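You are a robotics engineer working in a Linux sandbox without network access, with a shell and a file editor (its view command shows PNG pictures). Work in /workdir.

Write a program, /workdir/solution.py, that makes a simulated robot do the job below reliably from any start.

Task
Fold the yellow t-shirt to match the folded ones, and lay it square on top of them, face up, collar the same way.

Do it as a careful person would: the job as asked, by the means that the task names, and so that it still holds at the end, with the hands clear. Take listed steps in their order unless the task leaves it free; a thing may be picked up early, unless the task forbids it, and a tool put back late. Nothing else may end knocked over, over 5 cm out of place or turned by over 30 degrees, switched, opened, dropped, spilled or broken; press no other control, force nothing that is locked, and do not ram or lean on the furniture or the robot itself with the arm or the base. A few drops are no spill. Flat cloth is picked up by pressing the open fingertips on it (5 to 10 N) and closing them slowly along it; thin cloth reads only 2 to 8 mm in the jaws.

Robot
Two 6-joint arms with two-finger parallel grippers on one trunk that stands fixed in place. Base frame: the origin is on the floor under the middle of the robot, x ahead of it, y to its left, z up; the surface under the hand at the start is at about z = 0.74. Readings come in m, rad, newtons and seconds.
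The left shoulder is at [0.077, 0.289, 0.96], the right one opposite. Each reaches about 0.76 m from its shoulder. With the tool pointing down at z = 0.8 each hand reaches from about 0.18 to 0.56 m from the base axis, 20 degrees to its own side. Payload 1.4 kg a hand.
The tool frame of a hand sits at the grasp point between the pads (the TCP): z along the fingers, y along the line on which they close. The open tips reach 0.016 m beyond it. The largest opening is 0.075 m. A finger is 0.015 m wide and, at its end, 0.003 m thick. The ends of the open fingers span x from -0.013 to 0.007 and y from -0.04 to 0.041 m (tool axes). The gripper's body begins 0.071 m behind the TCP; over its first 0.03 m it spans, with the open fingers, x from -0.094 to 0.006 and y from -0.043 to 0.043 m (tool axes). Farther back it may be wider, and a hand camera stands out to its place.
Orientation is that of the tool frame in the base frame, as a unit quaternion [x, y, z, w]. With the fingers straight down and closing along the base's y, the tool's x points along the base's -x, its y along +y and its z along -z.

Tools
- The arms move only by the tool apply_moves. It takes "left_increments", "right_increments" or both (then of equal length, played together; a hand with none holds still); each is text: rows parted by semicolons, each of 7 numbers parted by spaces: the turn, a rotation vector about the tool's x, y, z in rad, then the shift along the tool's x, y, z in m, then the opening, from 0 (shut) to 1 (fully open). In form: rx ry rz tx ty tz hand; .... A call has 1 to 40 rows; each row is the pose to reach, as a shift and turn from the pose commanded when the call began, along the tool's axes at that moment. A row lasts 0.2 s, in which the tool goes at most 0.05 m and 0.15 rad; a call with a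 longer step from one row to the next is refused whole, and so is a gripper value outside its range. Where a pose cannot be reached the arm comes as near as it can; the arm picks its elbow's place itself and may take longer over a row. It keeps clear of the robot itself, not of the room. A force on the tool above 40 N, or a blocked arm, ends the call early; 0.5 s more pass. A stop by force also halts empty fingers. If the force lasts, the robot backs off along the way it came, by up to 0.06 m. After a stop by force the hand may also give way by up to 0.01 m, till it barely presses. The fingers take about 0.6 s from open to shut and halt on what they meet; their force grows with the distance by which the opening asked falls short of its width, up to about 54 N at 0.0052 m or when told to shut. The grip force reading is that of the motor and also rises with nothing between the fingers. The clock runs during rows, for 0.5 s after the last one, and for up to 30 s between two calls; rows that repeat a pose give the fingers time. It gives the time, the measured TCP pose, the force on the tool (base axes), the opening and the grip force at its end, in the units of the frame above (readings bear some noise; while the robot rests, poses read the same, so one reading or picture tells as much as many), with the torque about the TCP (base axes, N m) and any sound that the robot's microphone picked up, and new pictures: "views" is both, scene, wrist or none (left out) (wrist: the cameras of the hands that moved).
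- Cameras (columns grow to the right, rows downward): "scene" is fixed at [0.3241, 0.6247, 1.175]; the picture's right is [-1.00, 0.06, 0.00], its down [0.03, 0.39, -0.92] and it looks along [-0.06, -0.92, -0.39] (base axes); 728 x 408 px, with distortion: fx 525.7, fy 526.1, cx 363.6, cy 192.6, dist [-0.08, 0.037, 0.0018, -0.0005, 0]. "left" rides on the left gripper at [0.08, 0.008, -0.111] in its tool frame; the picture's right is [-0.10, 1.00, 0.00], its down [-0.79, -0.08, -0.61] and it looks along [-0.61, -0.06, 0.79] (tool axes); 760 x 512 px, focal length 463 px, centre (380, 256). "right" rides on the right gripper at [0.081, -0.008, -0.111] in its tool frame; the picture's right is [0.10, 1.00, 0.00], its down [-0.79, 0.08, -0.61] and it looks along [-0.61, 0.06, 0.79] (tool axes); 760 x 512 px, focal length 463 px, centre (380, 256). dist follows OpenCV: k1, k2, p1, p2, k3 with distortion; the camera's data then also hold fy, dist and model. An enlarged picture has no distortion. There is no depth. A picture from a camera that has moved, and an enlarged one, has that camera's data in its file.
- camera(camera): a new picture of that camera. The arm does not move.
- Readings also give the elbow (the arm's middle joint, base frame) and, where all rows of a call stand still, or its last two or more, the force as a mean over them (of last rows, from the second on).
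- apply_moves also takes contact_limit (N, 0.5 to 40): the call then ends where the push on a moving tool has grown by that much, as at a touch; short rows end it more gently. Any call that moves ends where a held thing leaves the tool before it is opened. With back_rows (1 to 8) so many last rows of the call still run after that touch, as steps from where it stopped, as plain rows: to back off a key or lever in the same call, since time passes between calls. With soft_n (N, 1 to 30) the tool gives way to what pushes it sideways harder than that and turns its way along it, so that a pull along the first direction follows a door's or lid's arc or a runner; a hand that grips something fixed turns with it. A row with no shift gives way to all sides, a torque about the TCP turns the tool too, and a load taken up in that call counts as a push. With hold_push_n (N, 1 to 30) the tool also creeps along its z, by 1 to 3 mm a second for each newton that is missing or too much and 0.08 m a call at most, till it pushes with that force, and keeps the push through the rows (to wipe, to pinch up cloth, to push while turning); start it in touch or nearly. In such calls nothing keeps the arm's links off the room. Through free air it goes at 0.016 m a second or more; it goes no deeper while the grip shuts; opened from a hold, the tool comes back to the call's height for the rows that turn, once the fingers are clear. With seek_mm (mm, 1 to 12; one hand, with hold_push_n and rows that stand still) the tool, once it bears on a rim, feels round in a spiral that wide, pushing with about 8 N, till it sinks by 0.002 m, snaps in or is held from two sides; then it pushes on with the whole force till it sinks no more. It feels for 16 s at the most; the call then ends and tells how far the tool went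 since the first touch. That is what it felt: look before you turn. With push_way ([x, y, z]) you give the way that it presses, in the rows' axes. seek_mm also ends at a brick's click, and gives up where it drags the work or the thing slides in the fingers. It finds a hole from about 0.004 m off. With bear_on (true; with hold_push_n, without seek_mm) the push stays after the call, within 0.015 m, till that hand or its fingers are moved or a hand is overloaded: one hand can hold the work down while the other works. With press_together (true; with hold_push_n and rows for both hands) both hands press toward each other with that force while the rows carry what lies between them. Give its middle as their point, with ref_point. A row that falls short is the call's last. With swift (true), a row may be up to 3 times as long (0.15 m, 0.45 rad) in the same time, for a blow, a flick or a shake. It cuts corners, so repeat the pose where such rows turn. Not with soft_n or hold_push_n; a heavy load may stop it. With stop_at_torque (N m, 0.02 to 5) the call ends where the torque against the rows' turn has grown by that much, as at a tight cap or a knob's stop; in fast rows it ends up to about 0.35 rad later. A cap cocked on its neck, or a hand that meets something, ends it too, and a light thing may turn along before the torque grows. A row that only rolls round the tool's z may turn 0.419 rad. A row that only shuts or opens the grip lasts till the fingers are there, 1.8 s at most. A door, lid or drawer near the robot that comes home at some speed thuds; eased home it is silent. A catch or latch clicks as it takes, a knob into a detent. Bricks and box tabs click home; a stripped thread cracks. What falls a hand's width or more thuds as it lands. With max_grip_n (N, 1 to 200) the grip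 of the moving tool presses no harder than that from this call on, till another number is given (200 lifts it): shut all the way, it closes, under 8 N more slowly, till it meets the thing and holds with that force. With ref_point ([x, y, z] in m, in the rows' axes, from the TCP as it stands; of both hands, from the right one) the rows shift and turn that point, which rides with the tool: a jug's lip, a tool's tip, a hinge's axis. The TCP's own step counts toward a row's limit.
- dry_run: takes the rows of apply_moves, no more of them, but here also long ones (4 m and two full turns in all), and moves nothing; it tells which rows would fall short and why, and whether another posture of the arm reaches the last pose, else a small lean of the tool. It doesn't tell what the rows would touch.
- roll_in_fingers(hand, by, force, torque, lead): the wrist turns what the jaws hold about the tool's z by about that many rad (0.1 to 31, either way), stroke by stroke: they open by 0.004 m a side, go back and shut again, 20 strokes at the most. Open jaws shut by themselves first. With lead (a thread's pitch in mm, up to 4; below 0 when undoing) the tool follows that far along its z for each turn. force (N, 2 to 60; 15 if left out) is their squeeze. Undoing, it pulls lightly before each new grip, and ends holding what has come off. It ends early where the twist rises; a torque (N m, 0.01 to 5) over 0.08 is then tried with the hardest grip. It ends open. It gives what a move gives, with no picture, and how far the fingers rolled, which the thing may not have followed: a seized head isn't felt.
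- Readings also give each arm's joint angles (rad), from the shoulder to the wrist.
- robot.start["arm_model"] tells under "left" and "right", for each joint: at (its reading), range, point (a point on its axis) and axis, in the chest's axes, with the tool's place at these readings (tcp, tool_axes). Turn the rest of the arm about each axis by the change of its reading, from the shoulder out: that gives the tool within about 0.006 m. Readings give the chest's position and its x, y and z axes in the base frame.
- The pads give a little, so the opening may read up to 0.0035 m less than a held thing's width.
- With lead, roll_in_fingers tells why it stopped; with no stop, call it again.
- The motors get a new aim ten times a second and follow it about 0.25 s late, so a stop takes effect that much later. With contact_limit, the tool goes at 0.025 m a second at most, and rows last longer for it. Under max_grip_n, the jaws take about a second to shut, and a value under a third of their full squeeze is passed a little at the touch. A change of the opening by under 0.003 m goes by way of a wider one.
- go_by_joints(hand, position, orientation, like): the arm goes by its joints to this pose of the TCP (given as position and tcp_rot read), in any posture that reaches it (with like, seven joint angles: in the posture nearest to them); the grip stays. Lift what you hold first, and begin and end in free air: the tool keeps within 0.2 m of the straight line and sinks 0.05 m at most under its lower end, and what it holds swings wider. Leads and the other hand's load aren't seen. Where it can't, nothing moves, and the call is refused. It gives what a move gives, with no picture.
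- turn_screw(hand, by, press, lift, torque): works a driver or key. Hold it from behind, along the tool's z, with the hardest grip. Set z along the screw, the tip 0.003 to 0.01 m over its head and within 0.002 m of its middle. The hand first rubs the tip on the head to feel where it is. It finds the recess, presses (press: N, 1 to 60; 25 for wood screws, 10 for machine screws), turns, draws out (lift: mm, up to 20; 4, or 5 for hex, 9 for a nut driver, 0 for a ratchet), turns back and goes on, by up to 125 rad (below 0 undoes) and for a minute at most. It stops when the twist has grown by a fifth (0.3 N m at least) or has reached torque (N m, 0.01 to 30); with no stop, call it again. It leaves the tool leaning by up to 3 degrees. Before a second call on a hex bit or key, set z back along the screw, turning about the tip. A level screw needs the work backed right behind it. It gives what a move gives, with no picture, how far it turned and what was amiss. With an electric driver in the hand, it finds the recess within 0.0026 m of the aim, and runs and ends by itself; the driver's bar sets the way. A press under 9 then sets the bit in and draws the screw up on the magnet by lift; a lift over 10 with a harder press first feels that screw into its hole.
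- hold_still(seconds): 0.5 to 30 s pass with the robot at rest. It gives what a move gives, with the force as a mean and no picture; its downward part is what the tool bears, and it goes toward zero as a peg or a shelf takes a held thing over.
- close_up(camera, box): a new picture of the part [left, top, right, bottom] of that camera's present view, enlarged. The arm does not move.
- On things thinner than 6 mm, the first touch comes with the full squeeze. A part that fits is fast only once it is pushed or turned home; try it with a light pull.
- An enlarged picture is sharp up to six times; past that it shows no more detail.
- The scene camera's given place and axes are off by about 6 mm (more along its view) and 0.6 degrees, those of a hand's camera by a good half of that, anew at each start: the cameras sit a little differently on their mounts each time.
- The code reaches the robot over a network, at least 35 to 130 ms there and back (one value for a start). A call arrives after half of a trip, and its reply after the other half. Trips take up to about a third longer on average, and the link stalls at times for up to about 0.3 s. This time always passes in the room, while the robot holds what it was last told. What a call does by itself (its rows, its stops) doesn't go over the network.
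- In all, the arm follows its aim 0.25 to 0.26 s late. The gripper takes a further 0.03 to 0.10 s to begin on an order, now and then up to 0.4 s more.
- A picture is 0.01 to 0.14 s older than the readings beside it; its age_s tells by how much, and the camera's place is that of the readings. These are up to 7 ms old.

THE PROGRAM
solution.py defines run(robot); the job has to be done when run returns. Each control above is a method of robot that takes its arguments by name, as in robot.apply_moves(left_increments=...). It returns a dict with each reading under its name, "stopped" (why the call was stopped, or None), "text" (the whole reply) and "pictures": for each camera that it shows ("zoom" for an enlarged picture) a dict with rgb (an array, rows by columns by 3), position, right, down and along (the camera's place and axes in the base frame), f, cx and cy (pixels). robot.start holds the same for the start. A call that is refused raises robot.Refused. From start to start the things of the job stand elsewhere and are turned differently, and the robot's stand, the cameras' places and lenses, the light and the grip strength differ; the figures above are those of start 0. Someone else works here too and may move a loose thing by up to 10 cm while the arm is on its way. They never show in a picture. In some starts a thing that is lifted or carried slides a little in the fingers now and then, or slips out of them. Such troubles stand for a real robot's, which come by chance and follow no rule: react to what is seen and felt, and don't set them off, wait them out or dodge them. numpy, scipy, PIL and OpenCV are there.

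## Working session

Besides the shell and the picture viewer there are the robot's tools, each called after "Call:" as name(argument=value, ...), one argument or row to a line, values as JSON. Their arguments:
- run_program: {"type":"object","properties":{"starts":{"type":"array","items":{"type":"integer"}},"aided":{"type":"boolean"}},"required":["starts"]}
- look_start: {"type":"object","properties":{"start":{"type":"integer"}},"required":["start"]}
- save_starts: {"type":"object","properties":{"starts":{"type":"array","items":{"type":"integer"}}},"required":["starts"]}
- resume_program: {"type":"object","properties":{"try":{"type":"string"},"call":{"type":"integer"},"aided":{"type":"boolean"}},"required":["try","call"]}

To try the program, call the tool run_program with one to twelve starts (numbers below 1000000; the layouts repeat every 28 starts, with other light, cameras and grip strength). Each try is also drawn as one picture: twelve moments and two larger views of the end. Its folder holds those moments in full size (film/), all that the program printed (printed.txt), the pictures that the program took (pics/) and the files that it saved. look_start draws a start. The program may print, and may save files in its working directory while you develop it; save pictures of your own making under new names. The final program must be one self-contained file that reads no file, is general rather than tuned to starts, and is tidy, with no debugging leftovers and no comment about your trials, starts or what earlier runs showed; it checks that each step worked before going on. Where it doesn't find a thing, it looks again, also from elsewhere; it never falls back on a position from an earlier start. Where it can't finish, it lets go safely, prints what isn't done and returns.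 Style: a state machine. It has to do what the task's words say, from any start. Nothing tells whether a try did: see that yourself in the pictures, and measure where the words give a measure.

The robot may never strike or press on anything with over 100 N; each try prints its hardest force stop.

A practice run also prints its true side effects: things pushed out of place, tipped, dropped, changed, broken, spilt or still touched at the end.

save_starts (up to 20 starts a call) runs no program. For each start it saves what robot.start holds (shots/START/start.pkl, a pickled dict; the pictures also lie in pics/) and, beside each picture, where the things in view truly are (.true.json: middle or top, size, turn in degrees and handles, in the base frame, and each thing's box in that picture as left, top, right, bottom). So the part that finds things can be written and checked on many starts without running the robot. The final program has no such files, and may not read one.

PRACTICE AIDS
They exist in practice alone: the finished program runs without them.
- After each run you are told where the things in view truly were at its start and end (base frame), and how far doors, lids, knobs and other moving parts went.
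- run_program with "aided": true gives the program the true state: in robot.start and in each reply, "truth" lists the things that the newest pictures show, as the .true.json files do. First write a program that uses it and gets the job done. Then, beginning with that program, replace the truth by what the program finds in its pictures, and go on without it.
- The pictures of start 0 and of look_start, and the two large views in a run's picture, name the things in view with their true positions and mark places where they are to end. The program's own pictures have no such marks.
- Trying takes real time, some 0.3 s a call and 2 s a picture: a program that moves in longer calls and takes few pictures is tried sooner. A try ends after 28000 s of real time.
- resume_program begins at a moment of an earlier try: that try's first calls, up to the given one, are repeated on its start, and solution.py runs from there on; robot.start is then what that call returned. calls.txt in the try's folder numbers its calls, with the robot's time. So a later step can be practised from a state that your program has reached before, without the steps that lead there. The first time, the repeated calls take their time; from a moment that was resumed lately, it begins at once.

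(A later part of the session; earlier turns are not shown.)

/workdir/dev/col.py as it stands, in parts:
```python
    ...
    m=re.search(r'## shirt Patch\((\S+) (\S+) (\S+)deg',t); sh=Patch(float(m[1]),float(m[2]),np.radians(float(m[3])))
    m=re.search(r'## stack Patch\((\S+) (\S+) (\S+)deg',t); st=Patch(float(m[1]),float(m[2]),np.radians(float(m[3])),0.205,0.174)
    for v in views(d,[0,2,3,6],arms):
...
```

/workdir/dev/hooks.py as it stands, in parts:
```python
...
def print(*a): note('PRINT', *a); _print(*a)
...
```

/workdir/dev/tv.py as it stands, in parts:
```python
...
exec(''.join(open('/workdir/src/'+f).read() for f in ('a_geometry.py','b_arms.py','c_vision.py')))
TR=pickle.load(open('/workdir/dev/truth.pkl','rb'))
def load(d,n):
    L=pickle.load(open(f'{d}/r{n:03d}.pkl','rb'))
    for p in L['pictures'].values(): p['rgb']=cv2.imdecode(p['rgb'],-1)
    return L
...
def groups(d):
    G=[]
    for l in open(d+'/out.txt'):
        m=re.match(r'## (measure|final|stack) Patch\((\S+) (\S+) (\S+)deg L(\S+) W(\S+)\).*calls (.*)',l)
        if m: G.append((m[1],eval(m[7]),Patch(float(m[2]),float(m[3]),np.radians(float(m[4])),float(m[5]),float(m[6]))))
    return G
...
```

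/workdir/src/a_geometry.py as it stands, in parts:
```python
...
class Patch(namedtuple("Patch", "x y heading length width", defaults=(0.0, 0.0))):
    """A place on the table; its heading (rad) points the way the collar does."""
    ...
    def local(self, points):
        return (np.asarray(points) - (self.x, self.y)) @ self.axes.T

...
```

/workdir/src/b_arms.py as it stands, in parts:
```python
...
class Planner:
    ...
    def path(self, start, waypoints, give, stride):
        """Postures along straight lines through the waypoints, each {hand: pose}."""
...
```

View /workdir/dev/m.png

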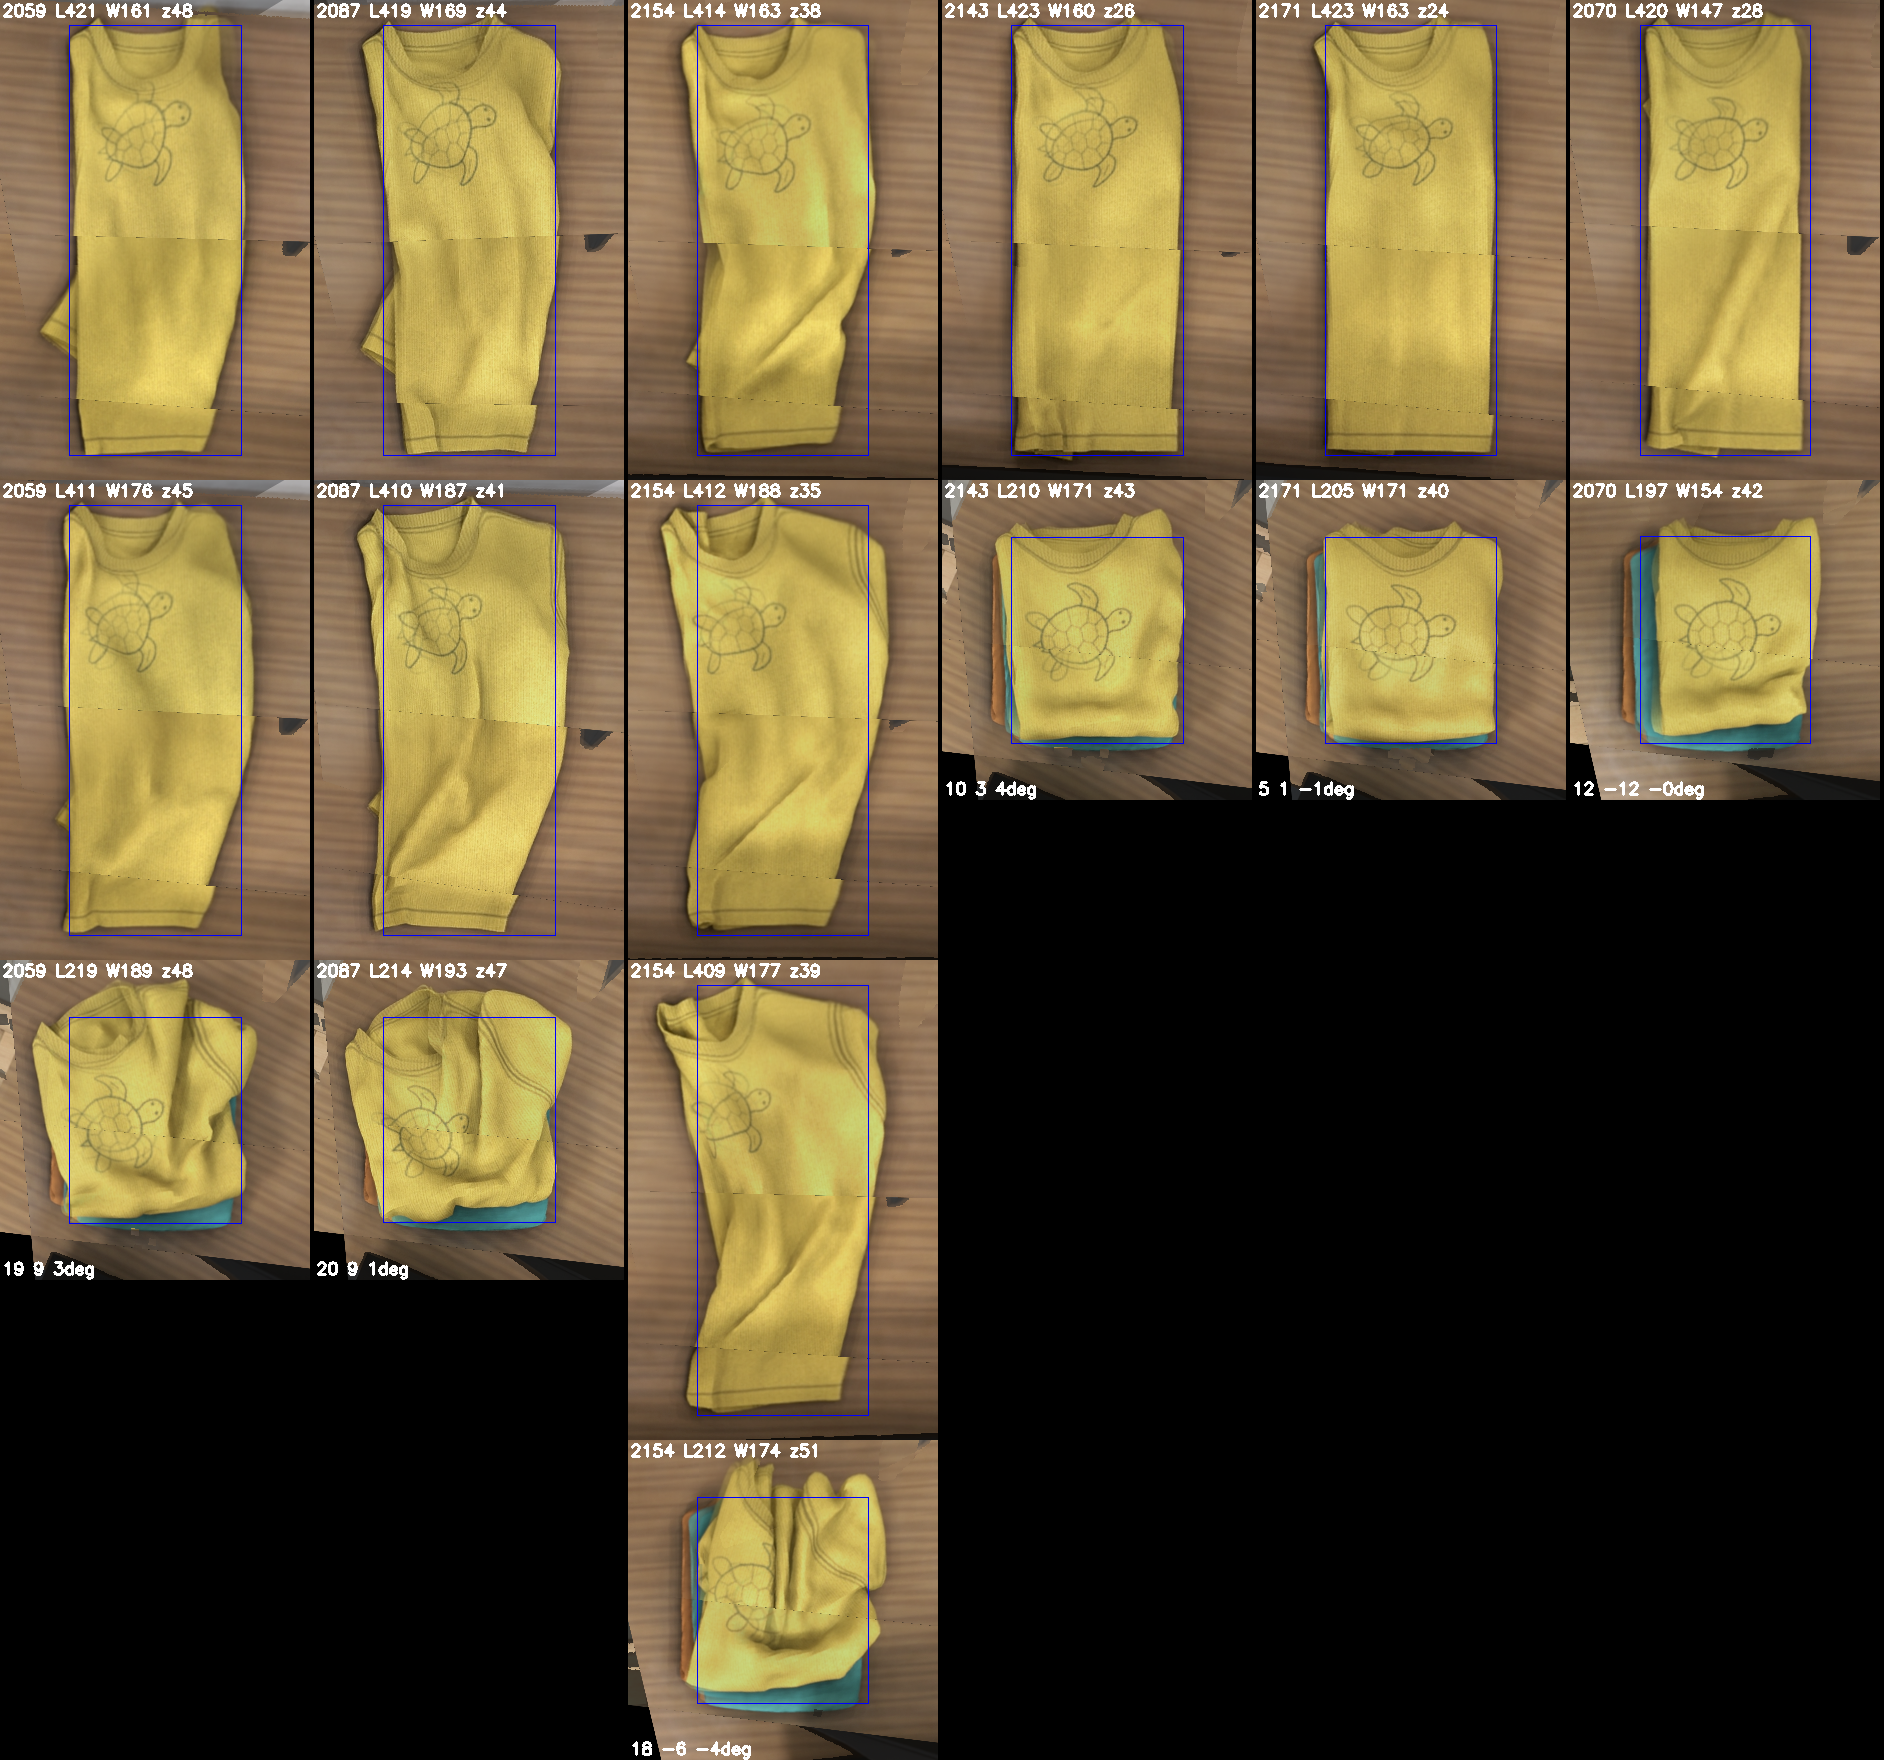

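View /workdir/dev/m2.png

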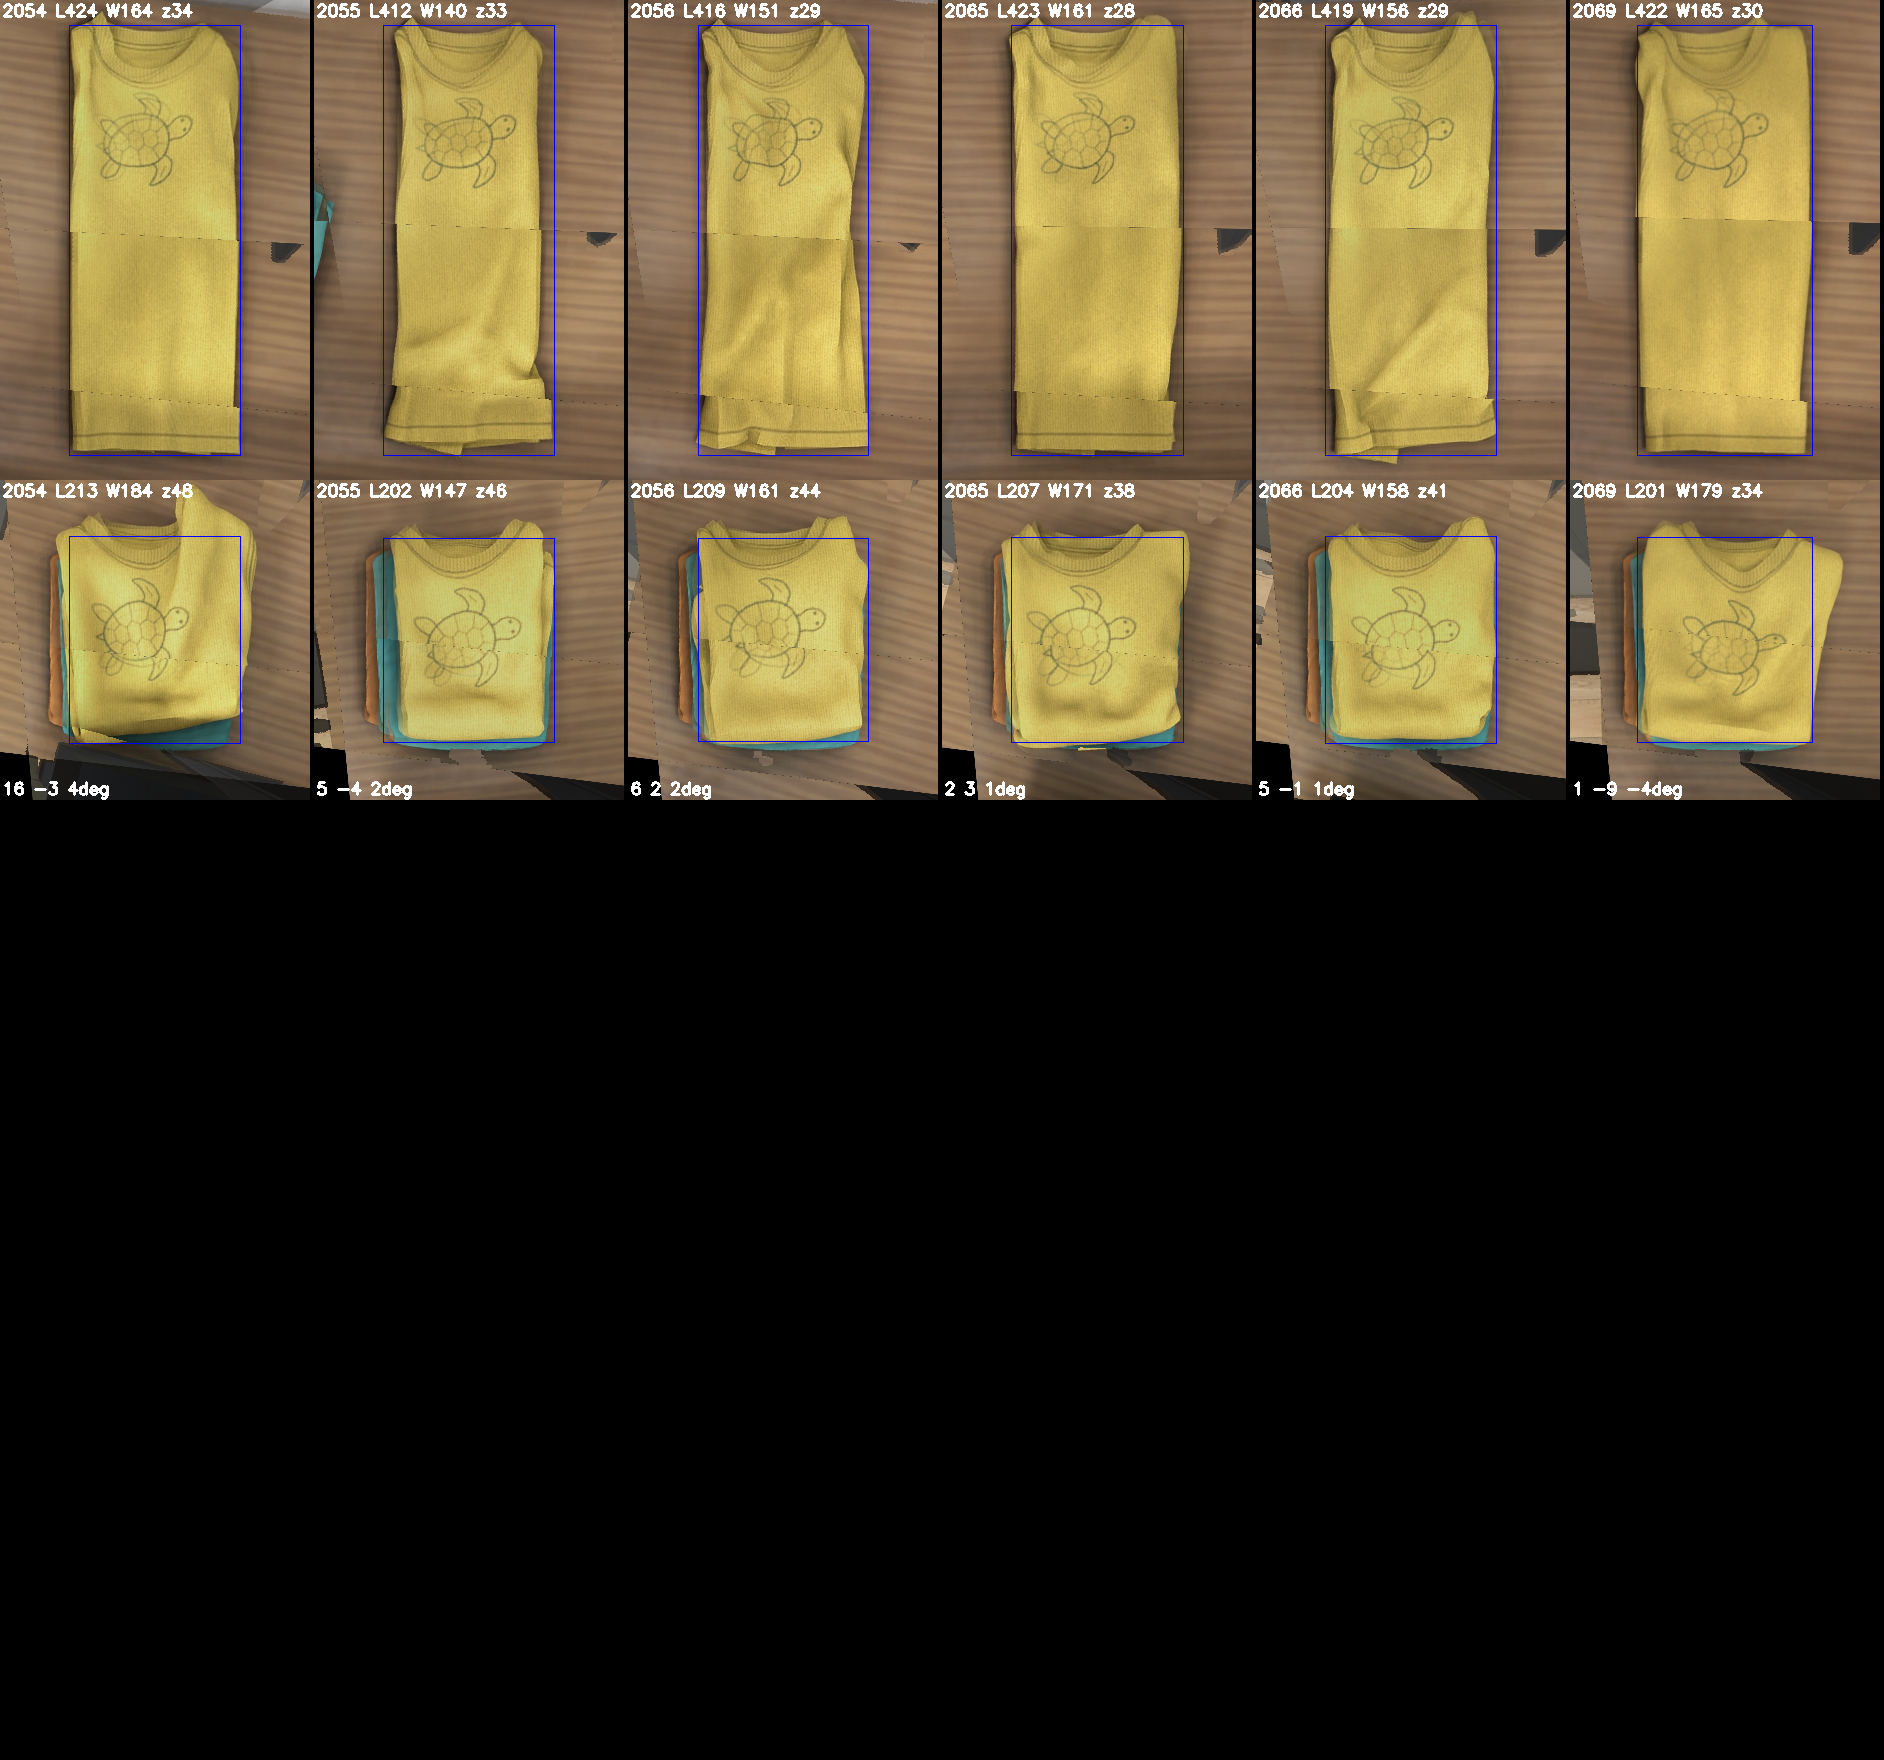

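```bash
cd /workdir && cat > dev/q13.py <<'EOF'
import glob,re,numpy as np,pickle,sys
exec(open('/workdir/src/a_geometry.py').read())
TR=pickle.load(open('/workdir/dev/truth.pkl','rb')); R=[]
for d in sorted(sum((glob.glob('/workdir/runs/%s_*'%r) for r in sys.argv[1:]),[])):
    t=open(d+'/out.txt').read(); s=int(d.split('start')[1]); sh=Patch(*TR[s%28][0])
    m=re.search(r'## measure Patch\((\S+) (\S+) (\S+)deg L(\S+) W(\S+)\) (.*)',t)
    if not m: continue
    t=t[:m.start()]; D={}
    for k,body in re.findall(r'\[\d+ fold_sides/(\w+)\][^\n]*\n((?:   [^\n]*\n)*)',t):
        for h,p,a,F,w,g in re.findall(r'   (\w) tip \[([^\]]*)\] ang \[([^\]]*)\] F \[([^\]]*)\] w (\S+) gf (\S+)',body):
            D[k[0],h]=(sh.local(np.array(p.split(),float)[:2])*1000,np.array(a.split(),float),float(F.split()[2]),float(w)*1000,float(g))
    if ('c','r') not in D: continue
    o='%.3f %s lay%2d '%(sh.x,d[14:].replace('start',''),s%28)
    for h in 'rl':
        p,c=D['p',h],D['c',h]; o+='| %s u%3.0f v%3.0f yaw%3.0f tilt%3.0f F%4.1f w %.1f/%2.0f > %.1f/%2.0f '%(h,*p[0],p[1][0]-np.degrees(sh.heading),p[1][1],p[2],p[3],p[4],c[3],c[4])
    R.append(o+'| W%s %s'%(m[5],m[6][:9]))
print('\n'.join(sorted(R)))
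EOF
python3 dev/q13.py 011 012 014 015 017 018
```

```text
0.179 012_1023 lay15 | r u 25 v 85 yaw  6 tilt-26 F11.7 w 2.6/12 > 2.6/11 | l u380 v 80 yaw  9 tilt 31 F10.6 w 3.6/14 > 3.6/13 | W0.162 0.0140 0.
0.179 017_2031 lay15 | r u 24 v 76 yaw  5 tilt-24 F10.5 w 2.8/12 > 2.2/11 | l u379 v 76 yaw  8 tilt 29 F12.1 w 2.8/38 > 2.7/37 | W0.161 over 7.6 
0.179 018_2059 lay15 | r u 22 v 77 yaw  7 tilt-26 F12.6 w 1.6/58 > 1.5/58 | l u374 v 76 yaw  9 tilt 31 F11.4 w 2.6/58 > 2.7/58 | W0.161 over 6.0 
0.179 018_2087 lay15 | r u 25 v 75 yaw  5 tilt-25 F11.4 w 2.5/19 > 2.4/18 | l u379 v 74 yaw  9 tilt 29 F 9.7 w 2.8/58 > 2.9/58 | W0.169 over 4.4 
0.179 018_2143 lay15 | r u 24 v 77 yaw  6 tilt-25 F11.7 w 2.6/58 > 2.5/58 | l u377 v 74 yaw  8 tilt 30 F 9.8 w 2.7/58 > 2.7/58 | W0.160 over 0.1 
0.179 018_2171 lay15 | r u 25 v 80 yaw  4 tilt-24 F10.2 w 4.4/ 8 > 2.6/58 | l u379 v 75 yaw  7 tilt 29 F11.0 w 3.0/58 > 2.9/58 | W0.163 over 0.1 
0.180 018_2070 lay26 | r u 24 v 74 yaw  8 tilt-21 F10.0 w 4.2/17 > 3.9/16 | l u384 v 80 yaw  9 tilt 27 F 7.9 w 3.1/55 > 3.1/55 | W0.147 over 0.8 
0.180 018_2154 lay26 | r u 22 v 73 yaw  9 tilt-23 F12.4 w 2.0/48 > 2.1/47 | l u378 v 82 yaw 11 tilt 28 F 9.6 w 2.7/55 > 2.7/55 | W0.163 over 4.3 
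0.181 018_2055 lay11 | r u 20 v 75 yaw  1 tilt-24 F11.6 w 2.9/59 > 2.8/59 | l u384 v 70 yaw 13 tilt 26 F 8.5 w 3.3/26 > 3.2/25 | W0.140 over 1.0 
0.187 018_2056 lay12 | r u 26 v 74 yaw  3 tilt-22 F11.3 w 3.0/31 > 2.5/53 | l u387 v 64 yaw  6 tilt 27 F 8.6 w 3.0/52 > 3.0/52 | W0.151 over 0.0 
0.188 018_2065 lay21 | r u 27 v 73 yaw -3 tilt-18 F 8.5 w 3.5/50 > 3.0/50 | l u386 v 61 yaw -2 tilt 29 F10.5 w 3.7/14 > 3.4/14 | W0.161 over 0.0 
0.188 018_2066 lay22 | r u 22 v 81 yaw -0 tilt-21 F 9.0 w 3.3/42 > 3.1/41 | l u377 v 75 yaw  1 tilt 27 F11.1 w 2.7/58 > 2.7/58 | W0.156 over 0.8 
0.190 012_1009 lay 1 | r u 21 v 95 yaw  6 tilt-23 F11.1 w 3.1/43 > 3.0/42 | l u371 v 92 yaw  7 tilt 29 F10.1 w 2.9/57 > 2.8/57 | W0.165 0.0050 0.
0.190 015_421 lay 1 | r u 22 v 92 yaw  4 tilt-21 F10.7 w 2.7/56 > 2.5/56 | l u375 v 89 yaw  5 tilt 28 F 9.9 w 4.6/ 6 > 3.0/57 | W0.168 0.0069 0.
0.190 015_449 lay 1 | r u 24 v 96 yaw  5 tilt-23 F11.3 w 3.1/46 > 2.9/45 | l u372 v 93 yaw  7 tilt 29 F10.0 w 3.1/57 > 2.9/57 | W0.168 0.0056 0.
0.190 015_477 lay 1 | r u 18 v 82 yaw  5 tilt-22 F12.2 w 4.6/ 8 > 2.8/58 | l u374 v 85 yaw  6 tilt 28 F 8.6 w 2.7/57 > 2.6/57 | W0.155 0.0032 0.
0.190 017_2017 lay 1 | r u 21 v 85 yaw  4 tilt-21 F11.6 w 4.9/ 8 > 4.3/ 6 | l u370 v 88 yaw  5 tilt 28 F 9.0 w 2.8/57 > 2.8/58 | W0.156 over 1.2 
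0.198 012_1011 lay 3 | r u 20 v 81 yaw  3 tilt-21 F12.1 w 4.0/ 6 > 2.3/59 | l u379 v 82 yaw  4 tilt 29 F10.3 w 3.3/41 > 2.9/40 | W0.168 0.0031 0.
0.198 017_2019 lay 3 | r u 25 v 74 yaw  2 tilt-20 F11.9 w 2.8/59 > 2.8/59 | l u380 v 77 yaw  2 tilt 28 F11.0 w 3.5/14 > 3.2/13 | W0.158 over 0.4 
0.202 012_1025 lay17 | r u 30 v 88 yaw -0 tilt-14 F 9.0 w 3.0/50 > 3.1/50 | l u382 v 85 yaw  1 tilt 30 F 9.9 w 3.8/13 > 3.6/12 | W0.167 0.0046 1.
0.202 017_2033 lay17 | r u 25 v 77 yaw  1 tilt-14 F 7.9 w 3.2/50 > 2.9/50 | l u377 v 79 yaw  1 tilt 28 F 9.7 w 3.0/50 > 3.1/50 | W0.162 over 0.1 
0.210 012_1028 lay20 | r u 25 v 79 yaw -3 tilt-17 F11.0 w 5.2/10 > 5.2/ 8 | l u386 v 62 yaw -2 tilt 30 F12.5 w 3.5/16 > 3.6/15 | W0.171 0.0042 0.
0.214 012_1015 lay 7 | r u 23 v 84 yaw  1 tilt-15 F11.1 w 5.9/ 6 > 2.9/55 | l u378 v 88 yaw  1 tilt 28 F 9.1 w 3.3/18 > 3.1/17 | W0.168 0.0044 0.
0.214 015_427 lay 7 | r u 22 v 80 yaw  0 tilt-16 F14.1 w 2.8/55 > 2.7/55 | l u378 v 81 yaw  1 tilt 28 F 7.3 w 4.7/ 7 > 3.1/55 | W0.169 0.0057 0.
0.214 015_455 lay 7 | r u 24 v 83 yaw  0 tilt-14 F11.0 w 3.1/40 > 3.0/39 | l u377 v 82 yaw  1 tilt 29 F 9.4 w 4.5/ 6 > 2.5/55 | W0.170 0.0038 0.
0.214 015_483 lay 7 | r u 23 v 75 yaw  0 tilt-15 F11.8 w 2.9/55 > 2.9/55 | l u379 v 78 yaw  1 tilt 28 F 8.7 w 3.2/19 > 3.4/19 | W0.159 0.0049 0.
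0.214 017_2023 lay 7 | r u 28 v 75 yaw  1 tilt-13 F 9.3 w 3.1/54 > 3.0/55 | l u377 v 77 yaw  1 tilt 28 F 8.2 w 3.3/21 > 3.3/20 | W0.160 over 0.2 
0.215 012_1024 lay16 | r u 33 v 86 yaw -1 tilt-12 F10.9 w 3.8/19 > 3.8/18 | l u386 v 84 yaw -1 tilt 31 F10.8 w 2.9/44 > 2.8/43 | W0.169 0.0039 1.
0.221 012_1008 lay 0 | r u 24 v 81 yaw -1 tilt-12 F11.7 w 3.1/54 > 3.0/54 | l u384 v 79 yaw -0 tilt 31 F10.6 w 3.0/54 > 2.5/54 | W0.170 0.0049 0.
0.221 012_1018 lay10 | r u 28 v 84 yaw  1 tilt-13 F 9.3 w 3.5/39 > 3.4/38 | l u377 v 84 yaw  1 tilt 28 F10.1 w 2.8/53 > 2.8/53 | W0.175 0.0028 0.
0.221 015_430 lay10 | r u 21 v 82 yaw  1 tilt-14 F 9.4 w 3.6/53 > 3.6/53 | l u374 v 82 yaw  1 tilt 28 F10.2 w 2.8/53 > 2.8/53 | W0.175 0.0065 0.
0.221 015_458 lay10 | r u 26 v 82 yaw  1 tilt-14 F10.1 w 3.0/53 > 2.8/53 | l u382 v 78 yaw  1 tilt 29 F 9.1 w 2.6/53 > 2.6/53 | W0.172 0.0040 0.
0.221 015_486 lay10 | r u 29 v 76 yaw  1 tilt-13 F10.1 w 4.1/15 > 3.6/15 | l u376 v 73 yaw  1 tilt 28 F 8.8 w 3.2/38 > 3.2/38 | W0.164 0.0033 0.
0.221 017_2016 lay 0 | r u 29 v 72 yaw -1 tilt-12 F11.4 w 5.7/ 6 > 3.1/54 | l u386 v 72 yaw -1 tilt 32 F11.4 w 3.1/54 > 2.8/54 | W0.160 over 0.4 
0.221 018_2054 lay10 | r u 25 v 73 yaw  1 tilt-14 F10.3 w 4.1/20 > 3.5/19 | l u380 v 71 yaw  1 tilt 29 F 9.0 w 3.0/53 > 3.0/54 | W0.164 over 0.2 
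0.229 012_1012 lay 4 | r u 21 v 83 yaw -0 tilt-13 F14.2 w 3.8/20 > 3.7/18 | l u377 v 81 yaw -1 tilt 38 F10.5 w 3.9/ 7 > 2.7/60 | W0.168 0.0035 1.
0.229 017_2020 lay 4 | r u 24 v 75 yaw -0 tilt-12 F12.0 w 3.3/44 > 2.9/43 | l u375 v 76 yaw -2 tilt 40 F 9.5 w 3.2/24 > 3.2/23 | W0.166 over 0.6 
0.245 012_1022 lay14 | r u 23 v 74 yaw -3 tilt -4 F12.2 w 3.1/51 > 3.4/51 | l u382 v 58 yaw -8 tilt 45 F11.6 w 4.7/ 6 > 2.8/51 | W0.164 0.0042 0.
0.245 015_434 lay14 | r u 26 v 77 yaw -1 tilt -3 F12.5 w 5.2/ 8 > 3.2/51 | l u382 v 66 yaw -5 tilt 45 F12.4 w 3.3/22 > 3.2/22 | W0.146 0.0322 1.
0.245 015_462 lay14 | r u 27 v 75 yaw -3 tilt -4 F11.5 w 2.9/51 > 3.1/51 | l u378 v 59 yaw -8 tilt 44 F 9.7 w 2.7/51 > 2.7/51 | W0.177 0.0042 1.
0.245 015_490 lay14 | r u 18 v 67 yaw -3 tilt -5 F12.2 w 3.2/51 > 3.1/51 | l u372 v 54 yaw -9 tilt 44 F10.6 w 2.9/51 > 2.8/50 | W0.162 0.0038 0.
0.257 012_1032 lay24 | r u 14 v 77 yaw -2 tilt -2 F12.3 w 3.3/40 > 3.2/40 | l u371 v 76 yaw -5 tilt 38 F11.0 w 3.1/50 > 3.1/50 | W0.162 0.0074 0.
0.258 011_109 lay25 | r u 26 v 78 yaw -1 tilt -7 F13.2 w 3.8/35 > 3.5/32 | l u385 v 74 yaw -4 tilt 47 F12.0 w 3.2/36 > 3.3/36 | W0.173 0.0050 0.
0.258 011_221 lay25 | r u 24 v 77 yaw -1 tilt -8 F13.3 w 3.4/34 > 3.1/32 | l u384 v 77 yaw -5 tilt 45 F10.1 w 3.5/21 > 3.6/20 | W0.176 0.0045 0.
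0.258 011_25 lay25 | r u 28 v 82 yaw  0 tilt -7 F14.3 w 3.4/48 > 3.0/48 | l u383 v 83 yaw -4 tilt 45 F 9.5 w 2.6/52 > 2.7/52 | W0.174 0.0060 0.
0.258 011_333 lay25 | r u 24 v 73 yaw  0 tilt -9 F14.7 w 5.7/ 6 > 3.2/52 | l u382 v 73 yaw -4 tilt 46 F10.4 w 2.5/53 > 2.4/52 | W0.168 0.0046 0.
0.258 014_361 lay25 | r u 31 v 83 yaw -1 tilt -2 F15.6 w 5.9/ 7 > 2.9/52 | l u387 v 78 yaw -6 tilt 45 F 8.9 w 2.9/52 > 2.8/52 | W0.165 0.0054 0.
0.258 014_389 lay25 | r u 37 v 81 yaw -1 tilt  1 F 7.1 w 2.9/52 > 3.0/52 | l u387 v 80 yaw -7 tilt 45 F10.4 w 4.2/ 6 > 2.8/52 | W0.172 0.0045 1.
0.258 014_417 lay25 | r u 21 v 77 yaw -3 tilt -3 F14.0 w 3.3/48 > 3.3/48 | l u383 v 74 yaw -9 tilt 44 F 7.9 w 3.1/23 > 3.0/22 | W0.173 0.0057 0.
0.258 014_445 lay25 | r u 35 v 82 yaw -1 tilt -0 F13.8 w 3.0/52 > 3.1/52 | l u388 v 79 yaw -7 tilt 45 F12.0 w 3.5/16 > 3.4/15 | W0.165 0.0045 0.
0.258 014_501 lay25 | r u 30 v 78 yaw -2 tilt -1 F 5.9 w 5.0/ 6 > 2.9/52 | l u386 v 78 yaw -9 tilt 44 F10.7 w 3.0/41 > 3.0/41 | W0.164 0.0049 0.
0.258 014_529 lay25 | r u 32 v 80 yaw -1 tilt  0 F 4.9 w 4.7/10 > 4.5/ 8 | l u380 v 79 yaw -7 tilt 43 F 9.9 w 3.0/52 > 3.2/52 | W0.169 0.0059 0.
0.258 014_557 lay25 | r u 34 v 81 yaw -1 tilt  0 F 7.6 w 6.0/ 5 > 2.8/52 | l u384 v 79 yaw -8 tilt 44 F10.9 w 3.6/16 > 3.5/14 | W0.176 0.0042 0.
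0.258 014_585 lay25 | r u 27 v 79 yaw -2 tilt -2 F13.2 w 3.0/45 > 3.0/44 | l u386 v 78 yaw -7 tilt 45 F10.1 w 3.6/16 > 3.4/16 | W0.168 0.0050 0.
0.258 014_613 lay25 | r u 32 v 81 yaw -1 tilt -1 F12.4 w 3.9/15 > 4.0/14 | l u388 v 77 yaw -7 tilt 45 F 8.2 w 4.5/ 8 > 3.9/ 6 | W0.170 0.0062 0.
0.258 014_641 lay25 | r u 21 v 77 yaw -3 tilt -4 F12.1 w 3.4/49 > 2.9/48 | l u385 v 77 yaw-11 tilt 44 F 9.8 w 3.8/15 > 3.6/15 | W0.171 0.0047 0.
0.258 014_669 lay25 | r u 31 v 71 yaw -9 tilt-11 F11.4 w 5.1/ 5 > 3.1/52 | l u384 v 66 yaw-17 tilt 44 F11.4 w 4.4/ 5 > 3.0/52 | W0.175 0.0048 0.
0.258 018_2069 lay25 | r u 26 v 75 yaw -1 tilt -3 F11.7 w 4.7/13 > 4.1/11 | l u384 v 77 yaw -9 tilt 44 F 9.6 w 4.1/ 5 > 2.8/52 | W0.165 over 0.1 
```

```bash
cd /workdir && cat > dev/q15.py <<'EOF'
import glob,re,numpy as np,pickle,sys
exec(open('/workdir/src/a_geometry.py').read())
BAD={1009,1015,1018,1022,1023,501,430,449,455,458,462,2031,2054,2059,2087,2154}
import os
if os.path.exists('/workdir/dev/bad.txt'): BAD|=set(map(int,open('/workdir/dev/bad.txt').read().split()))
R=[]
for d in sorted(sum((glob.glob('/workdir/runs/%s_*'%r) for r in sys.argv[1:]),[])):
    t=open(d+'/out.txt').read(); s=int(d.split('start')[1])
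    f=re.search(r'## final Patch\((\S+) (\S+) (\S+)deg L(\S+) W(\S+)\) (.*)',t)
    if not f or "'double': True" in t: continue
    lk=re.search(r'likeness (\S+)',t)
    t=t[:f.start()]; m=list(re.finditer(r'## measure Patch\((\S+) (\S+) (\S+)deg L(\S+) W(\S+)\) (.*)',t))[-1]; st=Patch(float(m[1]),float(m[2]),np.radians(float(m[3])),float(m[4]),float(m[5]))
    S=re.findall(r'## stack Patch\((\S+) (\S+) (\S+)deg',t)[-1]
    t=t[m.end():]; D={}
    for k,body in re.findall(r'\[\d+ \w+/(\w+)\][^\n]*\n((?:   [^\n]*\n)*)',t):
        for h,p,a,F,w,g in re.findall(r'   (\w) tip \[([^\]]*)\] ang \[([^\]]*)\] F \[([^\]]*)\] w (\S+) gf (\S+)',body):
            D[k[0],h]=(st.local(np.array(p.split(),float)[:2])*1000,np.array(a.split(),float),float(F.split()[2]),float(w)*1000,float(g))
    if ('p','r') in D or ('p','l') not in D: continue
    p,c=D['p','l'],D['c','l']
    R.append((c[3]-20/c[4],'%s %-9s lay%2d W%s | u%3.0f v%3.0f from right %3.0f F%4.1f w %.1f/%2.0f > %.1f/%2.0f | stack %s %s %5s | final %s %s %4s L%s W%s %s %s'%('BAD' if s in BAD else '   ',d[14:].replace('start',''),s%28,m[5],*p[0],p[0][1]+st.width*500,p[2],p[3],p[4],c[3],c[4],*S,*f.groups()[:5],f[6][:8],lk[1][:4] if lk else '')))
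print('\n'.join(r[1] for r in sorted(R)))
EOF
python3 dev/q15.py 012 014 015 017 018
```

```text
BAD 014_501   lay25 W0.164 | u -5 v -2 from right  80 F11.2 w 7.9/ 6 > 3.0/44 | stack 0.377 0.339  -0.7 | final 0.042 -0.012  7.2 L0.200 W0.158 0.0155 1 
    014_585   lay25 W0.168 | u -4 v -1 from right  83 F 8.9 w 7.2/ 6 > 3.4/49 | stack 0.373 0.339  -0.1 | final 0.033 0.012 -32.6 L0.223 W0.145 0.0270 1 
BAD 012_1018  lay10 W0.175 | u  0 v -6 from right  81 F 8.6 w 3.5/42 > 3.5/42 | stack 0.282 0.370  15.0 | final 0.020 0.015 -2.6 L0.205 W0.200 0.0118 1 
    014_557   lay25 W0.176 | u  3 v -0 from right  88 F10.7 w 7.5/ 7 > 3.6/48 | stack 0.374 0.339  -0.9 | final 0.007 -0.004 -1.0 L0.197 W0.185 0.0053 1 
    012_1025  lay17 W0.167 | u -7 v -3 from right  80 F10.8 w 8.7/ 7 > 3.7/40 | stack 0.444 0.424  -7.0 | final 0.012 -0.002 -2.9 L0.191 W0.170 0.0078 1 
BAD 015_430   lay10 W0.175 | u -1 v -1 from right  87 F 9.8 w 3.8/40 > 3.8/40 | stack 0.279 0.369  14.4 | final 0.025 0.013  1.6 L0.210 W0.183 0.0058 1 
BAD 012_1022  lay14 W0.164 | u  2 v -0 from right  82 F11.3 w 6.8/14 > 4.0/51 | stack 0.343 0.240   5.8 | final 0.006 0.001  4.4 L0.216 W0.176 0.0051 1 
    014_417   lay25 W0.173 | u -4 v -1 from right  86 F12.1 w 3.9/52 > 4.0/52 | stack 0.377 0.334  -1.1 | final 0.015 -0.002  0.3 L0.204 W0.167 0.0167 1 
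BAD 012_1015  lay 7 W0.168 | u -2 v -2 from right  82 F 8.3 w 6.8/10 > 6.5/ 7 | stack 0.329 0.409 -15.4 | final 0.023 -0.005  3.5 L0.210 W0.163 0.0066 1 
    014_445   lay25 W0.165 | u -7 v  0 from right  83 F11.1 w 8.5/ 8 > 4.1/45 | stack 0.375 0.339  -0.5 | final 0.018 -0.011 -4.4 L0.208 W0.171 0.0048 1 
    018_2069  lay25 W0.165 | u -5 v  1 from right  84 F10.4 w 6.3/14 > 4.2/52 | stack 0.372 0.342  -0.7 | final 0.001 -0.009 -4.1 L0.201 W0.179 over 0.4 0.51
    014_529   lay25 W0.169 | u  4 v -1 from right  83 F 8.7 w 4.4/45 > 4.4/44 | stack 0.376 0.338  -1.3 | final 0.017 -0.003 -1.3 L0.209 W0.163 0.0046 1 
    012_1028  lay20 W0.171 | u  1 v -2 from right  83 F11.6 w 4.3/40 > 4.5/40 | stack 0.428 0.382  19.6 | final 0.001 0.002  3.4 L0.203 W0.183 0.0062 1 
    015_490   lay14 W0.162 | u-10 v  3 from right  84 F13.1 w 9.0/10 > 8.0/ 5 | stack 0.342 0.241   5.4 | final 0.008 -0.000  3.8 L0.207 W0.187 0.0055 1 
    012_1012  lay 4 W0.168 | u -3 v -2 from right  82 F10.0 w 4.5/60 > 4.4/59 | stack 0.440 0.332   4.0 | final 0.005 0.007 -0.4 L0.211 W0.170 0.0048 1 
BAD 018_2054  lay10 W0.164 | u -2 v  0 from right  82 F 7.7 w 6.5/18 > 4.6/53 | stack 0.285 0.369  14.9 | final 0.016 -0.003  4.4 L0.213 W0.184 over 3.7 0.72
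    015_486   lay10 W0.164 | u -9 v  2 from right  84 F10.4 w 6.1/15 > 5.9/14 | stack 0.282 0.371  14.7 | final 0.010 0.002 -0.8 L0.197 W0.173 0.0057 1 
    012_1024  lay16 W0.169 | u -3 v -2 from right  83 F 9.0 w 5.0/51 > 4.9/50 | stack 0.281 0.431   3.1 | final 0.004 -0.003 -0.4 L0.217 W0.172 0.0059 0 
    012_1008  lay 0 W0.170 | u  2 v -4 from right  81 F 8.4 w 6.3/19 > 5.1/54 | stack 0.312 0.388   5.5 | final 0.002 -0.010 -2.9 L0.206 W0.173 0.0051 1 
    018_2171  lay15 W0.163 | u -4 v -1 from right  81 F11.4 w 9.1/12 > 5.1/57 | stack 0.322 0.393  23.9 | final 0.005 0.001 -1.1 L0.205 W0.171 over 0.0 0.72
    017_2033  lay17 W0.162 | u -7 v  3 from right  84 F10.0 w 9.1/ 7 > 5.4/43 | stack 0.441 0.421  -7.2 | final 0.008 -0.005  1.0 L0.205 W0.162 over 0.0 0.71
    012_1011  lay 3 W0.168 | u -2 v  0 from right  84 F 7.6 w 6.4/22 > 5.9/21 | stack 0.443 0.388  12.7 | final 0.012 0.007  5.2 L0.203 W0.169 0.0054 1 
    018_2065  lay21 W0.161 | u -2 v -3 from right  77 F 9.3 w 9.0/ 7 > 5.5/38 | stack 0.351 0.382  13.0 | final 0.002 0.003  0.6 L0.207 W0.171 over 0.0 0.75
    018_2143  lay15 W0.160 | u -4 v  0 from right  80 F 8.5 w 9.1/ 7 > 5.5/49 | stack 0.322 0.392  24.0 | final 0.010 0.003  3.5 L0.210 W0.171 over 0.4 0.82
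    012_1032  lay24 W0.162 | u 15 v -7 from right  74 F 9.2 w 5.9/31 > 5.5/50 | stack 0.457 0.344   1.7 | final 0.008 -0.003 -5.1 L0.205 W0.160 0.0071 1 
    015_427   lay 7 W0.169 | u -1 v  1 from right  86 F 9.6 w 6.0/37 > 5.7/36 | stack 0.332 0.407 -16.7 | final 0.012 -0.008 -1.0 L0.200 W0.169 0.0047 1 
BAD 012_1009  lay 1 W0.165 | u -3 v -3 from right  80 F 6.5 w 6.5/25 > 6.0/24 | stack 0.286 0.431  -0.1 | final 0.031 -0.006 -9.0 L0.187 W0.181 0.0210 1 
    017_2017  lay 1 W0.156 | u -7 v  4 from right  82 F10.0 w 9.0/ 8 > 5.7/51 | stack 0.284 0.434   0.2 | final 0.011 -0.016 -1.3 L0.204 W0.174 over 0.1 0.73
    014_361   lay25 W0.165 | u -2 v -1 from right  82 F10.6 w 7.0/20 > 6.5/17 | stack 0.374 0.341  -0.8 | final 0.005 -0.002  0.5 L0.204 W0.162 0.0053 1 
    015_483   lay 7 W0.159 | u -8 v  1 from right  80 F11.2 w 6.6/39 > 5.9/37 | stack 0.330 0.408 -16.6 | final 0.009 -0.011 -2.3 L0.205 W0.164 0.0056 1 
    015_434   lay14 W0.146 | u  6 v  0 from right  73 F14.3 w 6.3/26 > 6.3/25 | stack 0.338 0.244   6.8 | final 0.007 0.002 22.4 L0.193 W0.147 0.0321 1 
    017_2023  lay 7 W0.160 | u -8 v  4 from right  84 F 9.6 w 6.4/39 > 6.1/38 | stack 0.331 0.409 -15.9 | final 0.014 -0.008  3.0 L0.208 W0.164 over 1.3 0.74
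    017_2020  lay 4 W0.166 | u -2 v  1 from right  84 F 8.7 w 6.3/50 > 6.0/47 | stack 0.441 0.331   3.1 | final 0.011 0.010  3.0 L0.206 W0.171 over 0.6 0.78
    014_389   lay25 W0.172 | u  4 v -1 from right  85 F 9.5 w 7.0/21 > 6.7/19 | stack 0.375 0.338  -0.7 | final 0.006 -0.008 -4.4 L0.211 W0.166 0.0046 1 
BAD 018_2087  lay15 W0.187 | u  2 v -3 from right  90 F10.8 w 8.7/13 > 8.2/ 8 | stack 0.323 0.392  23.7 | final 0.020 0.009  0.9 L0.214 W0.193 over 2.0 0.43
    017_2016  lay 0 W0.160 | u  1 v -0 from right  80 F 7.7 w 6.7/31 > 6.4/30 | stack 0.317 0.390   5.4 | final 0.003 -0.005  0.2 L0.210 W0.175 over 0.0 0.69
BAD 018_2154  lay26 W0.177 | u -5 v  0 from right  89 F 7.7 w 6.7/46 > 6.2/46 | stack 0.316 0.422  -4.3 | final 0.018 -0.006 -3.6 L0.212 W0.174 over 0.0 0.48
BAD 018_2059  lay15 W0.176 | u -1 v -3 from right  85 F 8.1 w 6.3/40 > 6.3/38 | stack 0.320 0.392  24.2 | final 0.019 0.009  3.4 L0.219 W0.189 over 2.6 0.69
    017_2019  lay 3 W0.158 | u -5 v  2 from right  81 F11.3 w 8.8/ 7 > 6.2/53 | stack 0.443 0.390  12.6 | final 0.008 0.002 -1.0 L0.208 W0.175 over 0.0 0.66
    015_477   lay 1 W0.155 | u -2 v -1 from right  77 F11.1 w 8.6/11 > 8.6/ 9 | stack 0.285 0.432  -0.9 | final 0.013 -0.012 -3.8 L0.206 W0.159 0.0044 1 
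BAD 012_1023  lay15 W0.162 | u -3 v -1 from right  80 F10.3 w 7.4/52 > 7.0/52 | stack 0.321 0.393  23.7 | final 0.017 -0.003  9.6 L0.208 W0.192 0.0115 1 
    015_421   lay 1 W0.168 | u -0 v -2 from right  82 F 8.6 w 7.0/26 > 7.4/26 | stack 0.289 0.433  -0.5 | final 0.020 -0.006 -1.4 L0.208 W0.166 0.0057 1 
    018_2070  lay26 W0.147 | u -4 v  2 from right  76 F10.9 w 7.5/44 > 7.4/44 | stack 0.317 0.422  -4.3 | final 0.012 -0.012 -0.0 L0.197 W0.154 over 0.2 0.70
    018_2056  lay12 W0.151 | u -2 v  4 from right  80 F 8.8 w 7.6/42 > 7.5/42 | stack 0.392 0.336  13.2 | final 0.006 0.002  2.2 L0.209 W0.161 over 0.2 0.76
    018_2066  lay22 W0.156 | u -2 v  3 from right  81 F10.9 w 7.7/53 > 7.6/52 | stack 0.323 0.404  16.8 | final 0.005 -0.001  1.0 L0.204 W0.158 over 0.7 0.57
BAD 017_2031  lay15 W0.161 | u -6 v -6 from right  75 F 9.2 w 8.3/51 > 8.2/50 | stack 0.321 0.392  23.9 | final 0.014 0.009  6.0 L0.202 W0.181 over 5.7 0.52
    018_2055  lay11 W0.140 | u  1 v -0 from right  70 F 9.6 w 9.3/59 > 9.6/59 | stack 0.371 0.305  -9.0 | final 0.005 -0.004  1.6 L0.202 W0.147 over 0.4 0.66
```

```bash
cd /workdir && grep -n "" runs/017_start2033/calls.txt | sed -n '44,60p' | cut -c1-200; grep -A1 "lay_on_stack/press\|lay_on_stack/carry" runs/017_start2033/out.txt; cat > solution.py <<'EOF'
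def run(robot):
    def show(tag, L):
        print(tag, "t %.1f" % L["t"], L["left_gripper_width"], L["left_grasp_force"], L["left_force"], L["left_position"], L["stopped"] if "stopped" in L else "")
    show("start", robot.start)
    show("still", robot.hold_still(seconds=0.5))
    show("shut row", robot.apply_moves(left_increments="0 0 0 0 0 0 0"))
    show("max 40", robot.apply_moves(left_increments="0 0 0 0 0 0 0", max_grip_n=40))
    show("max 200", robot.apply_moves(left_increments="0 0 0 0 0 0 0", max_grip_n=200))
    show("0.06", robot.apply_moves(left_increments="0 0 0 0 0 0 0.06"))
    show("0", robot.apply_moves(left_increments="0 0 0 0 0 0 0"))
    for k in range(4):
        show("up", robot.apply_moves(left_increments="0 0 0 0 0 -0.01 0"))
EOF
```

```text
44:44 79.3 s apply_moves
45:45 80.3 s dry_run
46:46 83.9 s apply_moves
47:47 84.3 s dry_run
48:48 85.5 s apply_moves
49:49 85.8 s dry_run
50:50 87.4 s apply_moves
51:51 87.6 s dry_run
52:52 90.2 s apply_moves
53:53 92.3 s dry_run
54:54 100.5 s apply_moves
55:55 100.8 s dry_run
56:56 102.8 s apply_moves
57:57 103.6 s dry_run
58:58 107.5 s apply_moves
59:59 107.8 s dry_run
60:60 109.5 s apply_moves
[24 lay_on_stack/press_and_close] t=85.5 real=1 
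   l tip [0.401 0.045 0.781] ang [-91.   0.   0.] F [ 1.9 -0.3  2.5] w 0.0750 gf 0
--
[25 lay_on_stack/press_and_close] t=87.4 real=12 
   l tip [0.401 0.045 0.737] ang [-91.   0.  -0.] F [ 2.5 -2.8  9.1] w 0.0750 gf 0
--
[26 lay_on_stack/press_and_close] t=90.2 real=46 
   l tip [0.4   0.046 0.737] ang [-90.   0.  -0.] F [ 0.7 -0.7 10. ] w 0.0091 gf 7
--
[27 lay_on_stack/carry] t=100.5 real=173 
   l tip [0.369 0.425 0.794] ang [-96.   1.  -4.] F [ 7.1 -0.1 -0.8] w 0.0054 gf 43
```

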